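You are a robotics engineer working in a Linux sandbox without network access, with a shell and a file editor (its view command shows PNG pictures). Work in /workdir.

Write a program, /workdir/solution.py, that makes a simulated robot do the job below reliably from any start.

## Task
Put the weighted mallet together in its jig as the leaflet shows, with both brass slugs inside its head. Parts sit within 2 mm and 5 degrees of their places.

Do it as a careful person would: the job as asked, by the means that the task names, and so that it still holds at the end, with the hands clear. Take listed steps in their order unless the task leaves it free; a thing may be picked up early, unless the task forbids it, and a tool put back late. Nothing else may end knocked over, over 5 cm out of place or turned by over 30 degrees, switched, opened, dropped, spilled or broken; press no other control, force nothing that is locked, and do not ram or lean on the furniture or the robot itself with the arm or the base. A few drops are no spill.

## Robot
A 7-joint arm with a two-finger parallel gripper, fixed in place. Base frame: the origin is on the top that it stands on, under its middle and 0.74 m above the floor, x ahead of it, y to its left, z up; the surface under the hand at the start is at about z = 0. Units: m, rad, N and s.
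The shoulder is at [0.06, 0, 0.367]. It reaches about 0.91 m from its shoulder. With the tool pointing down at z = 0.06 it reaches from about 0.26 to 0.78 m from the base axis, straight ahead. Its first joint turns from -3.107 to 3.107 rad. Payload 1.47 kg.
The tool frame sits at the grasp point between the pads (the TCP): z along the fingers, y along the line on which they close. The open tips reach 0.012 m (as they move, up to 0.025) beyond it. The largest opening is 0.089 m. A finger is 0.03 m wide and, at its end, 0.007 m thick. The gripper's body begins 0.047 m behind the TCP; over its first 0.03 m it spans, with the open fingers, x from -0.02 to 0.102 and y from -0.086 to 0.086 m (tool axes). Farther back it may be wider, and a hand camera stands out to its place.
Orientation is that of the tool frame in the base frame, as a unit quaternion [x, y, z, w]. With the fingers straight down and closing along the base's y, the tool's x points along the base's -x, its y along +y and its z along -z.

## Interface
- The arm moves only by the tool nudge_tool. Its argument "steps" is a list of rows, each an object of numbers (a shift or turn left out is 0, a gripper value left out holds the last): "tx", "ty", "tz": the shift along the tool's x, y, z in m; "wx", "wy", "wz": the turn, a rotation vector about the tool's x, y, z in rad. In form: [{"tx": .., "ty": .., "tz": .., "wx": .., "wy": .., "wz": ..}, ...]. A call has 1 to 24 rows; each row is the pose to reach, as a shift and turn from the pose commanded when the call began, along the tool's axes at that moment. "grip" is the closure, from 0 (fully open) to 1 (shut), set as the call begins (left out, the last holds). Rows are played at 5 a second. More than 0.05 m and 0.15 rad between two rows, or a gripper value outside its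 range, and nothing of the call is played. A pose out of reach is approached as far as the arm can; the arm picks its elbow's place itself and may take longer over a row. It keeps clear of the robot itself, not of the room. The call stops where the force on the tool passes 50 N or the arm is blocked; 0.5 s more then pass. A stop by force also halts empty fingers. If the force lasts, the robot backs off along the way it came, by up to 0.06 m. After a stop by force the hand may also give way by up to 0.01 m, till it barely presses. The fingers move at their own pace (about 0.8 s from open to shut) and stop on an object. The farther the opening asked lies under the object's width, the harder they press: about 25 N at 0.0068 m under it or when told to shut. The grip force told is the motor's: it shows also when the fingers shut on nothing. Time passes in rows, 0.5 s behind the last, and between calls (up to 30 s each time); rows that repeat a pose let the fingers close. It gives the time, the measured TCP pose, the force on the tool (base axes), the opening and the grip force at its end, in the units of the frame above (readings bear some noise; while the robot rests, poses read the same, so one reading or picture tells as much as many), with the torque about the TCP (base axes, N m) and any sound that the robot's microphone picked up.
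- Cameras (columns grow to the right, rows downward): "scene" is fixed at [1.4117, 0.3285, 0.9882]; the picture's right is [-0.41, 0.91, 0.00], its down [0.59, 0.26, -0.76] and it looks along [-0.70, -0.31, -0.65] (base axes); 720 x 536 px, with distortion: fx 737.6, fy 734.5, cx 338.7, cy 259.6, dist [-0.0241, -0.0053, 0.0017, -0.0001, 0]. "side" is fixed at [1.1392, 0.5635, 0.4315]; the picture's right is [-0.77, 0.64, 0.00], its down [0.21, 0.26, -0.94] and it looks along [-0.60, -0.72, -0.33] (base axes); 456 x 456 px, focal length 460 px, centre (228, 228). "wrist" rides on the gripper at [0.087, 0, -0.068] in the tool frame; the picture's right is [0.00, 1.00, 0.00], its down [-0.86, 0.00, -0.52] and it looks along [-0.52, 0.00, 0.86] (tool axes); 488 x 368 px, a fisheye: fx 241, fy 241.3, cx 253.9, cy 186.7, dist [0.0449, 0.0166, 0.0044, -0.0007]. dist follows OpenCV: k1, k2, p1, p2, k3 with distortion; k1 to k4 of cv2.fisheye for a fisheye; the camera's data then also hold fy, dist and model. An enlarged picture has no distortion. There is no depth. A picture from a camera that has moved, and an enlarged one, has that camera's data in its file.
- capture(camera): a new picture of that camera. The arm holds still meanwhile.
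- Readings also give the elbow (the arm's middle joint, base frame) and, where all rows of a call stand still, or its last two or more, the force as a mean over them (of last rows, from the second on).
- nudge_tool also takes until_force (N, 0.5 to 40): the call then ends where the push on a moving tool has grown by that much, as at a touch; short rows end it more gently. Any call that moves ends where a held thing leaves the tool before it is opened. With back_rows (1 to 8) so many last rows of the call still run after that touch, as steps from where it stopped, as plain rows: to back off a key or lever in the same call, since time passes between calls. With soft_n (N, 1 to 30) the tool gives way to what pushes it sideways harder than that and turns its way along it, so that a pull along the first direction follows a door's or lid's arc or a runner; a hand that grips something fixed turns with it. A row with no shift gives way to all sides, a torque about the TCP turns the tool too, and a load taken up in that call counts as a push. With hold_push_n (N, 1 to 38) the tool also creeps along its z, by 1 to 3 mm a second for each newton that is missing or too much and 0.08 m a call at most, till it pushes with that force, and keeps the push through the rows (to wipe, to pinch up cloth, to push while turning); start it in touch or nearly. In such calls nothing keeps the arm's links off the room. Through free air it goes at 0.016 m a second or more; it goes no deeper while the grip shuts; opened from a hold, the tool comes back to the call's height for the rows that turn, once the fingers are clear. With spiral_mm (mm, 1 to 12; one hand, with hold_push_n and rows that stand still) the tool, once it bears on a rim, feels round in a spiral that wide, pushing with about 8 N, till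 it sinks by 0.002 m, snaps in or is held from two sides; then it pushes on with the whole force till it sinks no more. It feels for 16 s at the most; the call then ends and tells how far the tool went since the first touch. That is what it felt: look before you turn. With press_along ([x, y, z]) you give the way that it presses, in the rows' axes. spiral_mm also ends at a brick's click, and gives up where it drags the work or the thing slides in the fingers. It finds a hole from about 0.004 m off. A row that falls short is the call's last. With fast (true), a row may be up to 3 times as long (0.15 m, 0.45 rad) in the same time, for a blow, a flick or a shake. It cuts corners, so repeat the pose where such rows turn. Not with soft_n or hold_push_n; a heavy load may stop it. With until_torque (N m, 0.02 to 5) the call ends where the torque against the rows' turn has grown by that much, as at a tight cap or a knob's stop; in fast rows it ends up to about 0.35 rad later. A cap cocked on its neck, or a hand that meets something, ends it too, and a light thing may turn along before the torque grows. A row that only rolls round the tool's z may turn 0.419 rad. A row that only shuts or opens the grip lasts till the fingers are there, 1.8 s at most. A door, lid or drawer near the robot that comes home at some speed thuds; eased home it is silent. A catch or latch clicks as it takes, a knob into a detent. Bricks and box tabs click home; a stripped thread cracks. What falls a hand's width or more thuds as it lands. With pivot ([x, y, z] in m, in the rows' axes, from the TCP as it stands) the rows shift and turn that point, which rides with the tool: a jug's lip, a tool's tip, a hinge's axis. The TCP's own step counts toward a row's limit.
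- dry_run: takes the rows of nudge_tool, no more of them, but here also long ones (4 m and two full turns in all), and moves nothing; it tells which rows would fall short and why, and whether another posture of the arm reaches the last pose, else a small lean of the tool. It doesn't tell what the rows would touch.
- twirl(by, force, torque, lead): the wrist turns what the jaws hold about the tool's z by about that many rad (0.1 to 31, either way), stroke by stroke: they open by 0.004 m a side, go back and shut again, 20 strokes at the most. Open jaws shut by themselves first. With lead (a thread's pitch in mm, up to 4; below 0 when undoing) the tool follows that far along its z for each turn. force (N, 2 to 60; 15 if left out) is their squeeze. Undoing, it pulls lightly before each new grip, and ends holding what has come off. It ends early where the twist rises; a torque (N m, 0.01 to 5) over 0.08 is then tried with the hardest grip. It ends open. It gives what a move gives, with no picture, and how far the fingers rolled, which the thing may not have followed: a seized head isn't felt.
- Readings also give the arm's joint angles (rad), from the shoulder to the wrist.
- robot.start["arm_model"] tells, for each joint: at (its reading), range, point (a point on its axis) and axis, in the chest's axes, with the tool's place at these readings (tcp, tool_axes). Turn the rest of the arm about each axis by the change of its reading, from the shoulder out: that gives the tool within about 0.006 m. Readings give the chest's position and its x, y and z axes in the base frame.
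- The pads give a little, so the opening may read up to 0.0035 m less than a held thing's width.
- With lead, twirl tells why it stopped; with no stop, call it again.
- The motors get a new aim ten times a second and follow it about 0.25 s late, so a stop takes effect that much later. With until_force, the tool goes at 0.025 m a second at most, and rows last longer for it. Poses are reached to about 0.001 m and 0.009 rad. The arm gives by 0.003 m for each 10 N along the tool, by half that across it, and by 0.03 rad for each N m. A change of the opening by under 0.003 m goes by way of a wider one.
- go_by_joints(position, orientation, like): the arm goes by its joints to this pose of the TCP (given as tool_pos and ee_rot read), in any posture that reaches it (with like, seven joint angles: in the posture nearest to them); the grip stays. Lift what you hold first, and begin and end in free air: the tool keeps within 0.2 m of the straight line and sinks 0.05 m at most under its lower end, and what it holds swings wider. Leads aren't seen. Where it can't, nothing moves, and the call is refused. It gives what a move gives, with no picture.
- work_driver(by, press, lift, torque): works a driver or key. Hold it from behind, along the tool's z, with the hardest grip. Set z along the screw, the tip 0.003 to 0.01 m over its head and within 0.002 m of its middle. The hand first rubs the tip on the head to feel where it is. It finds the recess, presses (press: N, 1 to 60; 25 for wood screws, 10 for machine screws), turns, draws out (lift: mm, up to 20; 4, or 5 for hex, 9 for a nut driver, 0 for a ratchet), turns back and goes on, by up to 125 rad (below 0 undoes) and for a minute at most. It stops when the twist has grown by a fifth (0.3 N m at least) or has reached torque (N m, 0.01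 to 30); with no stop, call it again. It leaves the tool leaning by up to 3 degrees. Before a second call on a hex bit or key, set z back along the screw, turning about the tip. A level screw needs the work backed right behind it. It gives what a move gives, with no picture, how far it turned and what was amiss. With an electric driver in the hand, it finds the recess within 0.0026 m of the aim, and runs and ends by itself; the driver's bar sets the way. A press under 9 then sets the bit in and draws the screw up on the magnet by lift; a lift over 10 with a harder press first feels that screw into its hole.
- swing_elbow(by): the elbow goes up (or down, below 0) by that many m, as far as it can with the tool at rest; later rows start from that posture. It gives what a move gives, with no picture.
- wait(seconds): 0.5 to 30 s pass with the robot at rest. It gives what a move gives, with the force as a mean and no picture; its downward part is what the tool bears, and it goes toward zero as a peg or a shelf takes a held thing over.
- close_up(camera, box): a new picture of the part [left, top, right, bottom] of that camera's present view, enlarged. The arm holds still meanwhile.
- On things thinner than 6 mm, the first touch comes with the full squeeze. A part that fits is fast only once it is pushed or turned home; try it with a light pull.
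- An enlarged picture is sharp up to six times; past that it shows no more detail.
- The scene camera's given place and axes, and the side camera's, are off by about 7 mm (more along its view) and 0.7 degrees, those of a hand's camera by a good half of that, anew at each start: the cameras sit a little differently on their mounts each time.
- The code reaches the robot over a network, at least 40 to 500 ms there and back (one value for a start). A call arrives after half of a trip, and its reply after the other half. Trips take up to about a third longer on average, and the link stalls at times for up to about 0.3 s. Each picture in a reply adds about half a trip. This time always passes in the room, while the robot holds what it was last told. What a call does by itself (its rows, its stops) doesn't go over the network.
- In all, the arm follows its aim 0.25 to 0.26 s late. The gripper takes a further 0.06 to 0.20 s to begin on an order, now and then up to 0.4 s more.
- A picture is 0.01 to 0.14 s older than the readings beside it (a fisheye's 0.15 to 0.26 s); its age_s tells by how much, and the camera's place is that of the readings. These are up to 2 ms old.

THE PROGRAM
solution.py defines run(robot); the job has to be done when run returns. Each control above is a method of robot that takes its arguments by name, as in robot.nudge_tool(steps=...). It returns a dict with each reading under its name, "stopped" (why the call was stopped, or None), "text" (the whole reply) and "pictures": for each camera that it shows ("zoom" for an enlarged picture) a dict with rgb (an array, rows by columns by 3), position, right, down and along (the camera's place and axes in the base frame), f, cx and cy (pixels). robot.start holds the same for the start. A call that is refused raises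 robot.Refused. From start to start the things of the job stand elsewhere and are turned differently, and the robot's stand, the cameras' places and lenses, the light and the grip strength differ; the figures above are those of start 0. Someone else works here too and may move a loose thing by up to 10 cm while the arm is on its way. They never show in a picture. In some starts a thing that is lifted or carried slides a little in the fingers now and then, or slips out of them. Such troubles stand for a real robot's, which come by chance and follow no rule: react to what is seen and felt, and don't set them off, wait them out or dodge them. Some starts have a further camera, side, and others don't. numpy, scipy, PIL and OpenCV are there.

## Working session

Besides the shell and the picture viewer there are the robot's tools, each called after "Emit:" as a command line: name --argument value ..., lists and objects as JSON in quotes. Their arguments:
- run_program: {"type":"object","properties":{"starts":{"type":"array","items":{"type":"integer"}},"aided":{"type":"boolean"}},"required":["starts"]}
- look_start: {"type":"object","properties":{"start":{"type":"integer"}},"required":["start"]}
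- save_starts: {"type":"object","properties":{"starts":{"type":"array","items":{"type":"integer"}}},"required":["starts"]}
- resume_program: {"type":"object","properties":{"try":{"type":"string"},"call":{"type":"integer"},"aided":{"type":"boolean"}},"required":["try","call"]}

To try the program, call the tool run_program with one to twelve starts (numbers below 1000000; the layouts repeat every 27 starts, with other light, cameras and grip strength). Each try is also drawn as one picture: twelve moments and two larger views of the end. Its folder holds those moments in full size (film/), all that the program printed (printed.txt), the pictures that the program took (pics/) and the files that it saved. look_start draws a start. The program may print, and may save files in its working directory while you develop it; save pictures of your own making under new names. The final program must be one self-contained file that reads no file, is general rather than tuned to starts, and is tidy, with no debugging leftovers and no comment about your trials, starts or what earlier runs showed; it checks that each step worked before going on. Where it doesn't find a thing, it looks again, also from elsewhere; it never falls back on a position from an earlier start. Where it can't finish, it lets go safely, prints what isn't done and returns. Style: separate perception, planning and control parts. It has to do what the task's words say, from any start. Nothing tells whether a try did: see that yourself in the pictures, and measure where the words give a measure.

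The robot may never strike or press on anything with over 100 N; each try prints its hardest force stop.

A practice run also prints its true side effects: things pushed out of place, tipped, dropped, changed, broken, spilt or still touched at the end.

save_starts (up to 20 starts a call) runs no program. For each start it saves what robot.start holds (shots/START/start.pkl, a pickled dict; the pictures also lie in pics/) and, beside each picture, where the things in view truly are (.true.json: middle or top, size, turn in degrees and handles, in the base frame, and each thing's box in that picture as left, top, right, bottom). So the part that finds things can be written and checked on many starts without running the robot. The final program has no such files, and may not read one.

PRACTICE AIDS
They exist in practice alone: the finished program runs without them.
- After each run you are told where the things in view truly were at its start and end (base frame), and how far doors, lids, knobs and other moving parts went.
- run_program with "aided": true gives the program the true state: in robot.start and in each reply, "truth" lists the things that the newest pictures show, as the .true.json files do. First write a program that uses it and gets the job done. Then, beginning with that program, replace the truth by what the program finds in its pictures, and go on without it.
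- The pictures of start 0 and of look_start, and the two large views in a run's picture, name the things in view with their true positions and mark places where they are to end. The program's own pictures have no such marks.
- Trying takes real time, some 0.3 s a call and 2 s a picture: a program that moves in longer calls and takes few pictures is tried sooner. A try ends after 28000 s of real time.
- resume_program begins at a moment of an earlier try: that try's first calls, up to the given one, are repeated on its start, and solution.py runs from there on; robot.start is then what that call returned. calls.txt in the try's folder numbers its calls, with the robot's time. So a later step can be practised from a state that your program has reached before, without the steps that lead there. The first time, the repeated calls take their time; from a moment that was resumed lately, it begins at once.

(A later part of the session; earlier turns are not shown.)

View /workdir/v/open.png

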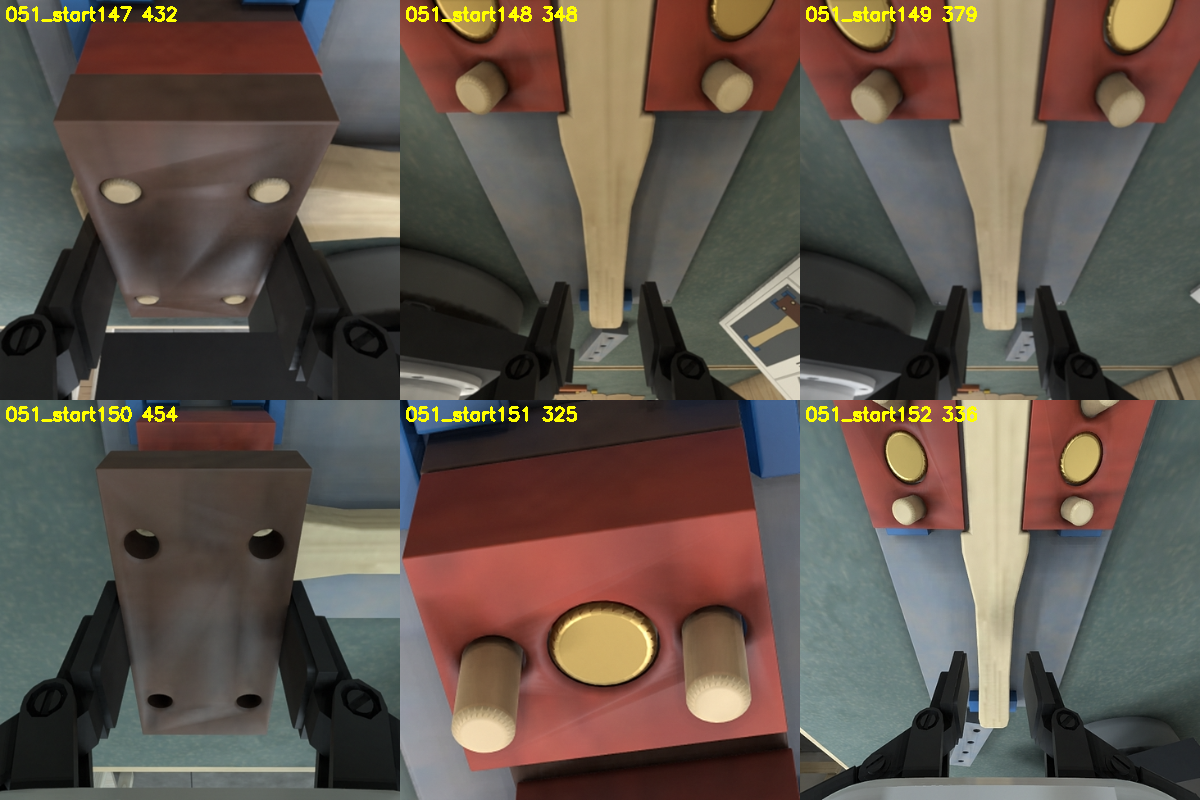

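Emit:
run_program --starts '[20,21,22,23,24,25,26,153,154,135,137,140]' --aided false

```text
start 20: the program ran to its end; ended at 480 s after 334 calls; force stops 0; side effects: none; picture: runs/052_start20/film.png
truly, at the start (base frame, m): mallet cheek middle [0.151, -0.398, 0.008], turned 34.0 degrees; mallet cheek middle [0.296, -0.675, 0.008], turned 45.0 degrees; mallet core middle [0.466, -0.363, 0.012], turned -80.0 degrees; brass slug middle [0.462, -0.154, 0.012], turned 30.0 degrees; mallet core middle [0.429, -0.633, 0.012], turned 113.0 degrees; brass slug middle [0.394, -0.127, 0.012], turned 177.0 degrees; maple dowel middle [0.285, 0.001, 0.033], turned 86.0 degrees; maple dowel middle [0.288, 0.043, 0.033], turned 86.0 degrees; maple dowel middle [0.291, 0.085, 0.033], turned 86.0 degrees; maple dowel middle [0.294, 0.127, 0.033], turned 86.0 degrees; mallet handle middle [0.412, -0.483, 0.012], turned -4.0 degrees; dowel rack middle [0.29, 0.064, 0.011], turned 86.0 degrees
truly, at the end (base frame, m): mallet cheek middle [0.274, -0.32, 0.02], turned 90.0 degrees; mallet cheek middle [0.275, -0.32, 0.06], turned -90.0 degrees; mallet core middle [0.313, -0.32, 0.04], turned -90.0 degrees; brass slug middle [0.235, -0.32, 0.04], turned -10.0 degrees; mallet core middle [0.235, -0.32, 0.04], turned -90.0 degrees; brass slug middle [0.312, -0.32, 0.04], turned 146.0 degrees; maple dowel middle [0.313, -0.338, 0.04], turned 34.0 degrees; maple dowel middle [0.312, -0.301, 0.04], turned 80.0 degrees; maple dowel middle [0.236, -0.339, 0.04], turned 79.0 degrees; maple dowel middle [0.235, -0.302, 0.04], turned 34.0 degrees; mallet handle middle [0.274, -0.219, 0.04], turned 90.0 degrees; mallet leaflet middle [-0.044, -0.36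, 0.133], turned 85.0 degrees
The mallet is put together.

start 21: the program ran to its end; ended at 835 s after 499 calls; force stops 0; side effects: none; picture: runs/052_start21/film.png
truly, at the start (base frame, m): mallet cheek middle [0.399, 0.421, 0.008], turned -54.0 degrees; mallet cheek middle [0.859, 0.222, 0.008], turned -127.0 degrees; mallet core middle [0.732, 0.393, 0.012], turned -28.0 degrees; brass slug middle [0.351, 0.096, 0.012], turned -17.0 degrees; mallet core middle [0.712, 0.237, 0.012], turned 113.0 degrees; brass slug middle [0.46, 0.092, 0.012], turned 122.0 degrees; maple dowel middle [0.198, 0.313, 0.033], turned 141.0 degrees; maple dowel middle [0.165, 0.339, 0.033], turned 141.0 degrees; maple dowel middle [0.132, 0.365, 0.033], turned 141.0 degrees; maple dowel middle [0.099, 0.392, 0.033], turned 141.0 degrees; mallet handle middle [0.765, 0.053, 0.012], turned -151.0 degrees; dowel rack middle [0.148, 0.352, 0.011], turned 141.0 degrees
truly, at the end (base frame, m): mallet cheek middle [0.52, 0.225, 0.02], turned 180.0 degrees; mallet cheek middle [0.859, 0.222, 0.008], turned -127.0 degrees; mallet core middle [0.52, 0.186, 0.04], turned 0.0 degrees; brass slug middle [0.52, 0.186, 0.04], turned -10.0 degrees; mallet core middle [0.52, 0.264, 0.04], turned -179.0 degrees; brass slug middle [0.52, 0.264, 0.04], turned 140.0 degrees; maple dowel middle [0.539, 0.264, 0.04], turned 102.0 degrees; maple dowel middle [0.501, 0.264, 0.04], turned 101.0 degrees; maple dowel middle [0.539, 0.186, 0.04], turned 78.0 degrees; maple dowel middle [0.502, 0.186, 0.04], turned 79.0 degrees; mallet handle middle [0.419, 0.224, 0.04], turned 180.0 degrees; dowel rack middle [0.148, 0.352, 0.011], turned 141.0 degrees
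lower cheek: the cheek has left the fingers
lower cheek: the cheek has left the fingers
left slug: the slug has left the fingers
left slug: the arm was stopped (the held thing left the tool; the commanded pose is now the measured one)
left slug: the fingers did not close on the slug
upper cheek: there is no way to take the cheek
upper cheek: there is no way to take the cheek
upper cheek: there is no way to take the cheek
upper cheek: there is no way to take the cheek
upper cheek: there is no way to take the cheek
upper cheek: there is no way to take the cheek
upper cheek: there is no way to take the cheek
upper cheek: there is no way to take the cheek
upper cheek: there is no way to take the cheek
upper cheek: there is no way to take the cheek
upper cheek: there is no way to take the cheek
upper cheek: there is no way to take the cheek
upper cheek: there is no way to take the cheek
upper cheek: there is no way to take the cheek
Stopped: gave up on the upper cheek.
Not done: upper cheek.

start 22: the program ran to its end; ended at 713 s after 466 calls; force stops 0; side effects: none; picture: runs/052_start22/film.png
truly, at the start (base frame, m): mallet cheek middle [0.389, -0.431, 0.008], turned -5.0 degrees; mallet cheek middle [0.432, -0.688, 0.008], turned -105.0 degrees; mallet core middle [0.296, -0.765, 0.012], turned -111.0 degrees; brass slug middle [0.064, -0.259, 0.012], turned 114.0 degrees; mallet core middle [0.308, -0.495, 0.012], turned 74.0 degrees; brass slug middle [0.311, -0.047, 0.012], turned -123.0 degrees; maple dowel middle [0.24, -0.004, 0.033], turned 82.0 degrees; maple dowel middle [0.246, 0.038, 0.033], turned 82.0 degrees; maple dowel middle [0.251, 0.079, 0.033], turned 82.0 degrees; maple dowel middle [0.257, 0.121, 0.033],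 turned 82.0 degrees; mallet handle middle [0.142, -0.602, 0.012], turned 55.0 degrees; mallet leaflet middle [-0.08, -0.376, 0.133], turned 92.0 degrees
truly, at the end (base frame, m): mallet cheek middle [0.225, -0.37, 0.02], turned -90.0 degrees; mallet cheek middle [0.224, -0.369, 0.06], turned 90.0 degrees; mallet core middle [0.186, -0.37, 0.04], turned 90.0 degrees; brass slug middle [0.263, -0.37, 0.04], turned 119.0 degrees; mallet core middle [0.263, -0.37, 0.04], turned 90.0 degrees; brass slug middle [0.187, -0.37, 0.04], turned 171.0 degrees; maple dowel middle [0.263, -0.388, 0.04], turned 79.0 degrees; maple dowel middle [0.263, -0.351, 0.04], turned 56.0 degrees; maple dowel middle [0.186, -0.388, 0.04], turned 34.0 degrees; maple dowel middle [0.186, -0.351, 0.04], turned 34.0 degrees; mallet handle middle [0.225, -0.269, 0.04], turned 90.0 degrees
lower cheek: the cheek has left the fingers
rear left dowel: the dowel has left the fingers
The mallet is put together.

start 23: the program ran to its end; ended at 496 s after 326 calls; force stops 0; side effects: none; picture: runs/052_start23/film.png
truly, at the start (base frame, m): mallet cheek middle [0.437, 0.051, 0.008], turned -139.0 degrees; mallet cheek middle [0.694, 0.051, 0.008], turned -68.0 degrees; mallet core middle [0.718, -0.129, 0.012], turned 104.0 degrees; brass slug middle [0.162, 0.0, 0.012], turned -99.0 degrees; mallet core middle [0.849, -0.156, 0.012], turned -101.0 degrees; brass slug middle [0.284, -0.31, 0.012], turned 65.0 degrees; maple dowel middle [0.154, -0.216, 0.033], turned -168.0 degrees; maple dowel middle [0.113, -0.225, 0.033], turned -168.0 degrees; maple dowel middle [0.072, -0.234, 0.033], turned -168.0 degrees; maple dowel middle [0.031, -0.243, 0.033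], turned -168.0 degrees; mallet handle middle [0.783, -0.306, 0.012], turned -173.0 degrees; mallet leaflet middle [0.398, -0.492, 0.133], turned 171.0 degrees; dowel rack middle [0.093, -0.23, 0.011], turned -168.0 degrees
truly, at the end (base frame, m): mallet cheek middle [0.52, -0.175, 0.02], turned 180.0 degrees; mallet cheek middle [0.52, -0.175, 0.06], turned -180.0 degrees; mallet core middle [0.52, -0.136, 0.04], turned 180.0 degrees; brass slug middle [0.52, -0.214, 0.04], turned -90.0 degrees; mallet core middle [0.52, -0.214, 0.04], turned 0.0 degrees; brass slug middle [0.521, -0.136, 0.04], turned 107.0 degrees; maple dowel middle [0.538, -0.136, 0.04], turned -124.0 degrees; maple dowel middle [0.501, -0.136, 0.04], turned 146.0 degrees; maple dowel middle [0.538, -0.214, 0.04], turned 102.0 degrees; maple dowel middle [0.502, -0.214, 0.04], turned 146.0 degrees; mallet handle middle [0.418, -0.175, 0.04], turned -180.0 degrees; mallet leaflet middle [0.398, -0.492, 0.133], turned 171.0 degrees
The mallet is put together.

start 24: the program ran to its end; ended at 455 s after 327 calls; force stops 0; side effects: none; picture: runs/052_start24/film.png
truly, at the start (base frame, m): mallet cheek middle [0.544, 0.284, 0.008], turned 43.0 degrees; mallet cheek middle [0.511, 0.49, 0.008], turned -30.0 degrees; mallet core middle [0.666, 0.472, 0.012], turned -135.0 degrees; brass slug middle [0.493, -0.056, 0.012], turned 65.0 degrees; mallet core middle [0.63, 0.372, 0.012], turned 92.0 degrees; brass slug middle [0.159, 0.063, 0.012], turned -167.0 degrees; maple dowel middle [0.216, -0.04, 0.033], turned -104.0 degrees; maple dowel middle [0.206, -0.08, 0.033], turned -104.0 degrees; maple dowel middle [0.196, -0.121, 0.033], turned -104.0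 degrees; maple dowel middle [0.186, -0.162, 0.033], turned -104.0 degrees; mallet handle middle [0.78, 0.316, 0.012], turned 68.0 degrees; mallet leaflet middle [0.724, -0.085, 0.133], turned -137.0 degrees
truly, at the end (base frame, m): mallet cheek middle [0.492, 0.173, 0.02], turned 45.0 degrees; mallet cheek middle [0.49, 0.173, 0.06], turned -135.0 degrees; mallet core middle [0.518, 0.146, 0.04], turned 45.0 degrees; brass slug middle [0.465, 0.201, 0.04], turned 103.0 degrees; mallet core middle [0.464, 0.201, 0.04], turned 45.0 degrees; brass slug middle [0.519, 0.145, 0.04], turned -129.0 degrees; maple dowel middle [0.477, 0.214, 0.04], turned -136.0 degrees; maple dowel middle [0.451, 0.188, 0.04], turned -78.0 degrees; maple dowel middle [0.531, 0.159, 0.04], turned -169.0 degrees; maple dowel middle [0.505, 0.133, 0.04], turned -102.0 degrees; mallet handle middle [0.419, 0.101, 0.04], turned -135.0 degrees; mallet leaflet middle [0.724, -0.085, 0.133], turned -137.0 degrees
The mallet is put together.

start 25: the program ran to its end; ended at 734 s after 420 calls; force stops 0; side effects: none; picture: runs/052_start25/film.png
truly, at the start (base frame, m): mallet cheek middle [0.811, 0.302, 0.008], turned -126.0 degrees; mallet cheek middle [0.728, 0.118, 0.008], turned 149.0 degrees; mallet core middle [0.557, 0.274, 0.012], turned 104.0 degrees; brass slug middle [0.082, 0.253, 0.012], turned 117.0 degrees; mallet core middle [0.868, 0.131, 0.012], turned 159.0 degrees; brass slug middle [0.193, 0.152, 0.012], turned 127.0 degrees; maple dowel middle [0.292, 0.288, 0.033], turned 177.0 degrees; maple dowel middle [0.25, 0.291, 0.033], turned 177.0 degrees; maple dowel middle [0.208, 0.293, 0.033], turned 177.0 degrees; maple dowel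 middle [0.166, 0.295, 0.033], turned 177.0 degrees; mallet handle middle [0.774, -0.066, 0.012], turned -160.0 degrees; dowel rack middle [0.229, 0.292, 0.011], turned 177.0 degrees; mallet leaflet middle [0.372, -0.19, 0.133], turned -179.0 degrees
truly, at the end (base frame, m): mallet cheek middle [0.811, 0.302, 0.008], turned -126.0 degrees; mallet cheek middle [0.52, 0.125, 0.02], turned 180.0 degrees; mallet core middle [0.52, 0.164, 0.04], turned 180.0 degrees; brass slug middle [0.52, 0.086, 0.04], turned 39.0 degrees; mallet core middle [0.52, 0.086, 0.04], turned 0.0 degrees; brass slug middle [0.52, 0.164, 0.04], turned 75.0 degrees; maple dowel middle [0.539, 0.164, 0.04], turned 147.0 degrees; maple dowel middle [0.501, 0.164, 0.04], turned 135.0 degrees; maple dowel middle [0.538, 0.086, 0.04], turned 144.0 degrees; maple dowel middle [0.501, 0.086, 0.04], turned 123.0 degrees; mallet handle middle [0.419, 0.124, 0.04], turned -180.0 degrees; dowel rack middle [0.229, 0.291, 0.011], turned 177.0 degrees
upper cheek: there is no way to take the cheek
upper cheek: there is no way to take the cheek
upper cheek: there is no way to take the cheek
upper cheek: there is no way to take the cheek
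upper cheek: there is no way to take the cheek
upper cheek: there is no way to take the cheek
upper cheek: there is no way to take the cheek
upper cheek: there is no way to take the cheek
upper cheek: there is no way to take the cheek
upper cheek: there is no way to take the cheek
upper cheek: there is no way to take the cheek
upper cheek: there is no way to take the cheek
upper cheek: there is no way to take the cheek
upper cheek: there is no way to take the cheek
Stopped: gave up on the upper cheek.
Not done: upper cheek.

start 26: the program ran to its end; ended at 608 s after 434 calls; force stops 0; side effects: none; picture: runs/052_start26/film.png
truly, at the start (base frame, m): mallet cheek middle [0.591, -0.204, 0.008], turned -169.0 degrees; mallet cheek middle [0.81, -0.094, 0.008], turned 114.0 degrees; mallet core middle [0.572, -0.022, 0.012], turned -4.0 degrees; brass slug middle [0.463, -0.08, 0.012], turned -45.0 degrees; mallet core middle [0.544, -0.373, 0.012], turned 68.0 degrees; brass slug middle [0.253, -0.036, 0.012], turned 122.0 degrees; maple dowel middle [0.114, -0.214, 0.033], turned -149.0 degrees; maple dowel middle [0.078, -0.235, 0.033], turned -149.0 degrees; maple dowel middle [0.042, -0.257, 0.033], turned -149.0 degrees; maple dowel middle [0.006, -0.279, 0.033], turned -149.0 degrees; mallet handle middle [0.795, -0.257, 0.012], turned 171.0 degrees
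truly, at the end (base frame, m): mallet cheek middle [0.47, -0.225, 0.02], turned -180.0 degrees; mallet cheek middle [0.47, -0.225, 0.06], turned 179.0 degrees; mallet core middle [0.47, -0.264, 0.04], turned 180.0 degrees; brass slug middle [0.471, -0.187, 0.04], turned -54.0 degrees; mallet core middle [0.47, -0.187, 0.04], turned 0.0 degrees; brass slug middle [0.471, -0.264, 0.04], turned 148.0 degrees; maple dowel middle [0.489, -0.187, 0.04], turned -146.0 degrees; maple dowel middle [0.452, -0.187, 0.04], turned 169.0 degrees; maple dowel middle [0.488, -0.264, 0.04], turned -124.0 degrees; maple dowel middle [0.451, -0.264, 0.04], turned 169.0 degrees; mallet handle middle [0.369, -0.225, 0.04], turned -180.0 degrees; mallet leaflet middle [0.442, -0.561, 0.133], turned 178.0 degrees
front left dowel: the dowel has left the fingers
front left dowel: the arm was stopped (the held thing left the tool; the commanded pose is now the measured one)
left core: the core has left the fingers
left core: the core has left the fingers
The mallet is put together.

start 153: the program ran to its end; ended at 549 s after 403 calls; force stops 0; side effects: none; picture: runs/052_start153/film.png
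truly, at the start (base frame, m): mallet cheek middle [0.743, -0.405, 0.008], turned -152.0 degrees; mallet cheek middle [0.556, -0.206, 0.008], turned 124.0 degrees; mallet core middle [0.837, -0.209, 0.012], turned -99.0 degrees; brass slug middle [0.295, 0.315, 0.012], turned -62.0 degrees; mallet core middle [0.706, -0.203, 0.012], turned -116.0 degrees; brass slug middle [0.189, -0.061, 0.012], turned -41.0 degrees; maple dowel middle [0.26, 0.118, 0.033], turned 118.0 degrees; maple dowel middle [0.24, 0.155, 0.033], turned 118.0 degrees; maple dowel middle [0.22, 0.192, 0.033], turned 118.0 degrees; maple dowel middle [0.2, 0.229, 0.033], turned 118.0 degrees; mallet handle middle [0.576, -0.412, 0.012], turned 136.0 degrees; mallet leaflet middle [0.221, -0.334, 0.133], turned 142.0 degrees
truly, at the end (base frame, m): mallet cheek middle [0.455, -0.137, 0.06], turned 135.0 degrees; mallet cheek middle [0.456, -0.138, 0.02], turned 135.0 degrees; mallet core middle [0.429, -0.165, 0.04], turned 135.0 degrees; brass slug middle [0.484, -0.11, 0.04], turned -139.0 degrees; mallet core middle [0.483, -0.11, 0.04], turned 135.0 degrees; brass slug middle [0.429, -0.165, 0.04], turned -96.0 degrees; maple dowel middle [0.496, -0.123, 0.04], turned -169.0 degrees; maple dowel middle [0.47, -0.097, 0.04], turned 124.0 degrees; maple dowel middle [0.442, -0.178, 0.04], turned 123.0 degrees; maple dowel middle [0.415, -0.152, 0.04], turned 101.0 degrees; mallet handle middle [0.384, -0.066, 0.04], turned 135.0 degrees
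right core: the core has left the fingers
right slug: the fingers did not close on the slug
The mallet is put together.

start 154: the program ran to its end; ended at 496 s after 330 calls; force stops 0; side effects: none; picture: runs/052_start154/film.png
truly, at the start (base frame, m): mallet cheek middle [0.512, -0.435, 0.008], turned 139.0 degrees; mallet cheek middle [0.382, -0.577, 0.008], turned -179.0 degrees; mallet core middle [0.225, -0.775, 0.012], turned -13.0 degrees; brass slug middle [0.475, -0.035, 0.012], turned -96.0 degrees; mallet core middle [0.375, -0.717, 0.012], turned 96.0 degrees; brass slug middle [0.391, 0.128, 0.012], turned -56.0 degrees; maple dowel middle [0.205, -0.003, 0.033], turned 63.0 degrees; maple dowel middle [0.224, 0.035, 0.033], turned 63.0 degrees; maple dowel middle [0.243, 0.072, 0.033], turned 63.0 degrees; maple dowel middle [0.262, 0.11, 0.033], turned 63.0 degrees; mallet handle middle [0.149, -0.565, 0.012], turned 96.0 degrees; mallet leaflet middle [-0.008, -0.455, 0.133], turned 90.0 degrees
truly, at the end (base frame, m): mallet cheek middle [0.275, -0.37, 0.06], turned 90.0 degrees; mallet cheek middle [0.274, -0.37, 0.02], turned -90.0 degrees; mallet core middle [0.236, -0.37, 0.04], turned -90.0 degrees; brass slug middle [0.313, -0.371, 0.04], turned -148.0 degrees; mallet core middle [0.313, -0.37, 0.04], turned -90.0 degrees; brass slug middle [0.236, -0.37, 0.04], turned -144.0 degrees; maple dowel middle [0.313, -0.389, 0.04], turned 12.0 degrees; maple dowel middle [0.313, -0.352, 0.04], turned 12.0 degrees; maple dowel middle [0.236, -0.389, 0.04], turned 34.0 degrees; maple dowel middle [0.236, -0.352, 0.04], turned 34.0 degrees; mallet handle middle [0.274, -0.269, 0.04], turned 91.0 degrees
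The mallet is put together.

start 135: the program ran to its end; ended at 528 s after 349 calls; force stops 0; side effects: none; picture: runs/052_start135/film.png
truly, at the start (base frame, m): mallet cheek middle [0.536, -0.022, 0.008], turned 62.0 degrees; mallet cheek middle [0.807, -0.136, 0.008], turned 98.0 degrees; mallet core middle [0.736, 0.088, 0.012], turned -143.0 degrees; brass slug middle [0.176, 0.063, 0.012], turned 96.0 degrees; mallet core middle [0.563, -0.31, 0.012], turned -51.0 degrees; brass slug middle [0.302, -0.272, 0.012], turned 56.0 degrees; maple dowel middle [0.172, -0.246, 0.033], turned -180.0 degrees; maple dowel middle [0.13, -0.246, 0.033], turned -180.0 degrees; maple dowel middle [0.088, -0.246, 0.033], turned -180.0 degrees; maple dowel middle [0.046, -0.247, 0.033], turned -180.0 degrees; mallet handle middle [0.789, -0.349, 0.012], turned 140.0 degrees; mallet leaflet middle [0.424, -0.49, 0.133], turned -178.0 degrees; dowel rack middle [0.109, -0.246, 0.011], turned -180.0 degrees
truly, at the end (base frame, m): mallet cheek middle [0.52, -0.175, 0.06], turned 0.0 degrees; mallet cheek middle [0.52, -0.175, 0.02], turned -180.0 degrees; mallet core middle [0.52, -0.214, 0.04], turned 180.0 degrees; brass slug middle [0.521, -0.214, 0.04], turned 66.0 degrees; mallet core middle [0.52, -0.137, 0.04], turned 0.0 degrees; brass slug middle [0.521, -0.136, 0.04], turned -34.0 degrees; maple dowel middle [0.539, -0.137, 0.04], turned 123.0 degrees; maple dowel middle [0.502, -0.137, 0.04], turned 140.0 degrees; maple dowel middle [0.539, -0.214, 0.04], turned 101.0 degrees; maple dowel middle [0.502, -0.214, 0.04], turned 146.0 degrees; mallet handle middle [0.419, -0.176, 0.04], turned 180.0 degrees; mallet leaflet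 middle [0.424, -0.49, 0.133], turned -178.0 degrees
lower cheek: the fingers did not close on the cheek
The mallet is put together.

start 137: the program ran to its end; ended at 759 s after 375 calls; force stops 0; side effects: none; picture: runs/052_start137/film.png
truly, at the start (base frame, m): mallet cheek middle [0.733, -0.176, 0.008], turned -33.0 degrees; mallet cheek middle [0.778, -0.356, 0.008], turned 18.0 degrees; mallet core middle [0.737, -0.456, 0.012], turned 151.0 degrees; brass slug middle [0.585, 0.014, 0.012], turned 79.0 degrees; mallet core middle [0.633, -0.333, 0.012], turned 61.0 degrees; brass slug middle [0.233, 0.272, 0.012], turned 13.0 degrees; maple dowel middle [0.448, 0.109, 0.033], turned 141.0 degrees; maple dowel middle [0.416, 0.136, 0.033], turned 141.0 degrees; maple dowel middle [0.383, 0.162, 0.033], turned 141.0 degrees; maple dowel middle [0.35, 0.189, 0.033], turned 141.0 degrees; mallet handle middle [0.59, -0.466, 0.012], turned 124.0 degrees; mallet leaflet middle [0.247, -0.355, 0.133], turned 135.0 degrees
truly, at the end (base frame, m): mallet cheek middle [0.83, -0.199, 0.008], turned -31.0 degrees; mallet cheek middle [0.527, -0.209, 0.02], turned -45.0 degrees; mallet core middle [0.5, -0.236, 0.04], turned -45.0 degrees; brass slug middle [0.555, -0.181, 0.04], turned 61.0 degrees; mallet core middle [0.555, -0.181, 0.04], turned 135.0 degrees; brass slug middle [0.5, -0.235, 0.04], turned -79.0 degrees; maple dowel middle [0.568, -0.194, 0.04], turned 101.0 degrees; maple dowel middle [0.542, -0.168, 0.04], turned 101.0 degrees; maple dowel middle [0.513, -0.249, 0.04], turned 79.0 degrees; maple dowel middle [0.487, -0.223, 0.04], turned 78.0 degrees; mallet handle middle [0.456, -0.138, 0.04], turned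 135.0 degrees; dowel rack middle [0.398, 0.15, 0.011], turned 141.0 degrees
lower cheek: the fingers did not close on the cheek
upper cheek: there is no way to take the cheek
upper cheek: there is no way to take the cheek
upper cheek: there is no way to take the cheek
upper cheek: there is no way to take the cheek
upper cheek: there is no way to take the cheek
upper cheek: there is no way to take the cheek
upper cheek: there is no way to take the cheek
upper cheek: there is no way to take the cheek
upper cheek: there is no way to take the cheek
upper cheek: there is no way to take the cheek
upper cheek: there is no way to take the cheek
upper cheek: there is no way to take the cheek
upper cheek: there is no way to take the cheek
upper cheek: there is no way to take the cheek
Stopped: gave up on the upper cheek.
Not done: upper cheek.

start 140: the program ran to its end; ended at 475 s after 334 calls; force stops 0; side effects: none; picture: runs/052_start140/film.png
truly, at the start (base frame, m): mallet cheek middle [0.534, 0.365, 0.008], turned 71.0 degrees; mallet cheek middle [0.643, 0.235, 0.008], turned 165.0 degrees; mallet core middle [0.674, 0.371, 0.012], turned 150.0 degrees; brass slug middle [0.046, 0.275, 0.012], turned -167.0 degrees; mallet core middle [0.739, 0.03, 0.012], turned 138.0 degrees; brass slug middle [0.121, 0.307, 0.012], turned -66.0 degrees; maple dowel middle [0.212, 0.415, 0.033], turned 180.0 degrees; maple dowel middle [0.17, 0.415, 0.033], turned 180.0 degrees; maple dowel middle [0.128, 0.415, 0.033], turned 180.0 degrees; maple dowel middle [0.086, 0.415, 0.033], turned 180.0 degrees; mallet handle middle [0.683, 0.118, 0.012], turned 176.0 degrees; mallet leaflet middle [0.381, -0.076, 0.133], turned -169.0 degrees
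truly, at the end (base frame, m): mallet cheek middle [0.42, 0.225, 0.02], turned 0.0 degrees; mallet cheek middle [0.42, 0.225, 0.06], turned -180.0 degrees; mallet core middle [0.421, 0.264, 0.04], turned 0.0 degrees; brass slug middle [0.421, 0.186, 0.04], turned 100.0 degrees; mallet core middle [0.421, 0.186, 0.04], turned -180.0 degrees; brass slug middle [0.421, 0.263, 0.04], turned -110.0 degrees; maple dowel middle [0.439, 0.264, 0.04], turned 146.0 degrees; maple dowel middle [0.402, 0.264, 0.04], turned 147.0 degrees; maple dowel middle [0.439, 0.186, 0.04], turned 124.0 degrees; maple dowel middle [0.402, 0.186, 0.04], turned 124.0 degrees; mallet handle middle [0.32, 0.225, 0.04], turned -180.0 degrees; mallet leaflet middle [0.381, -0.076, 0.133], turned -169.0 degrees
The mallet is put together.
```

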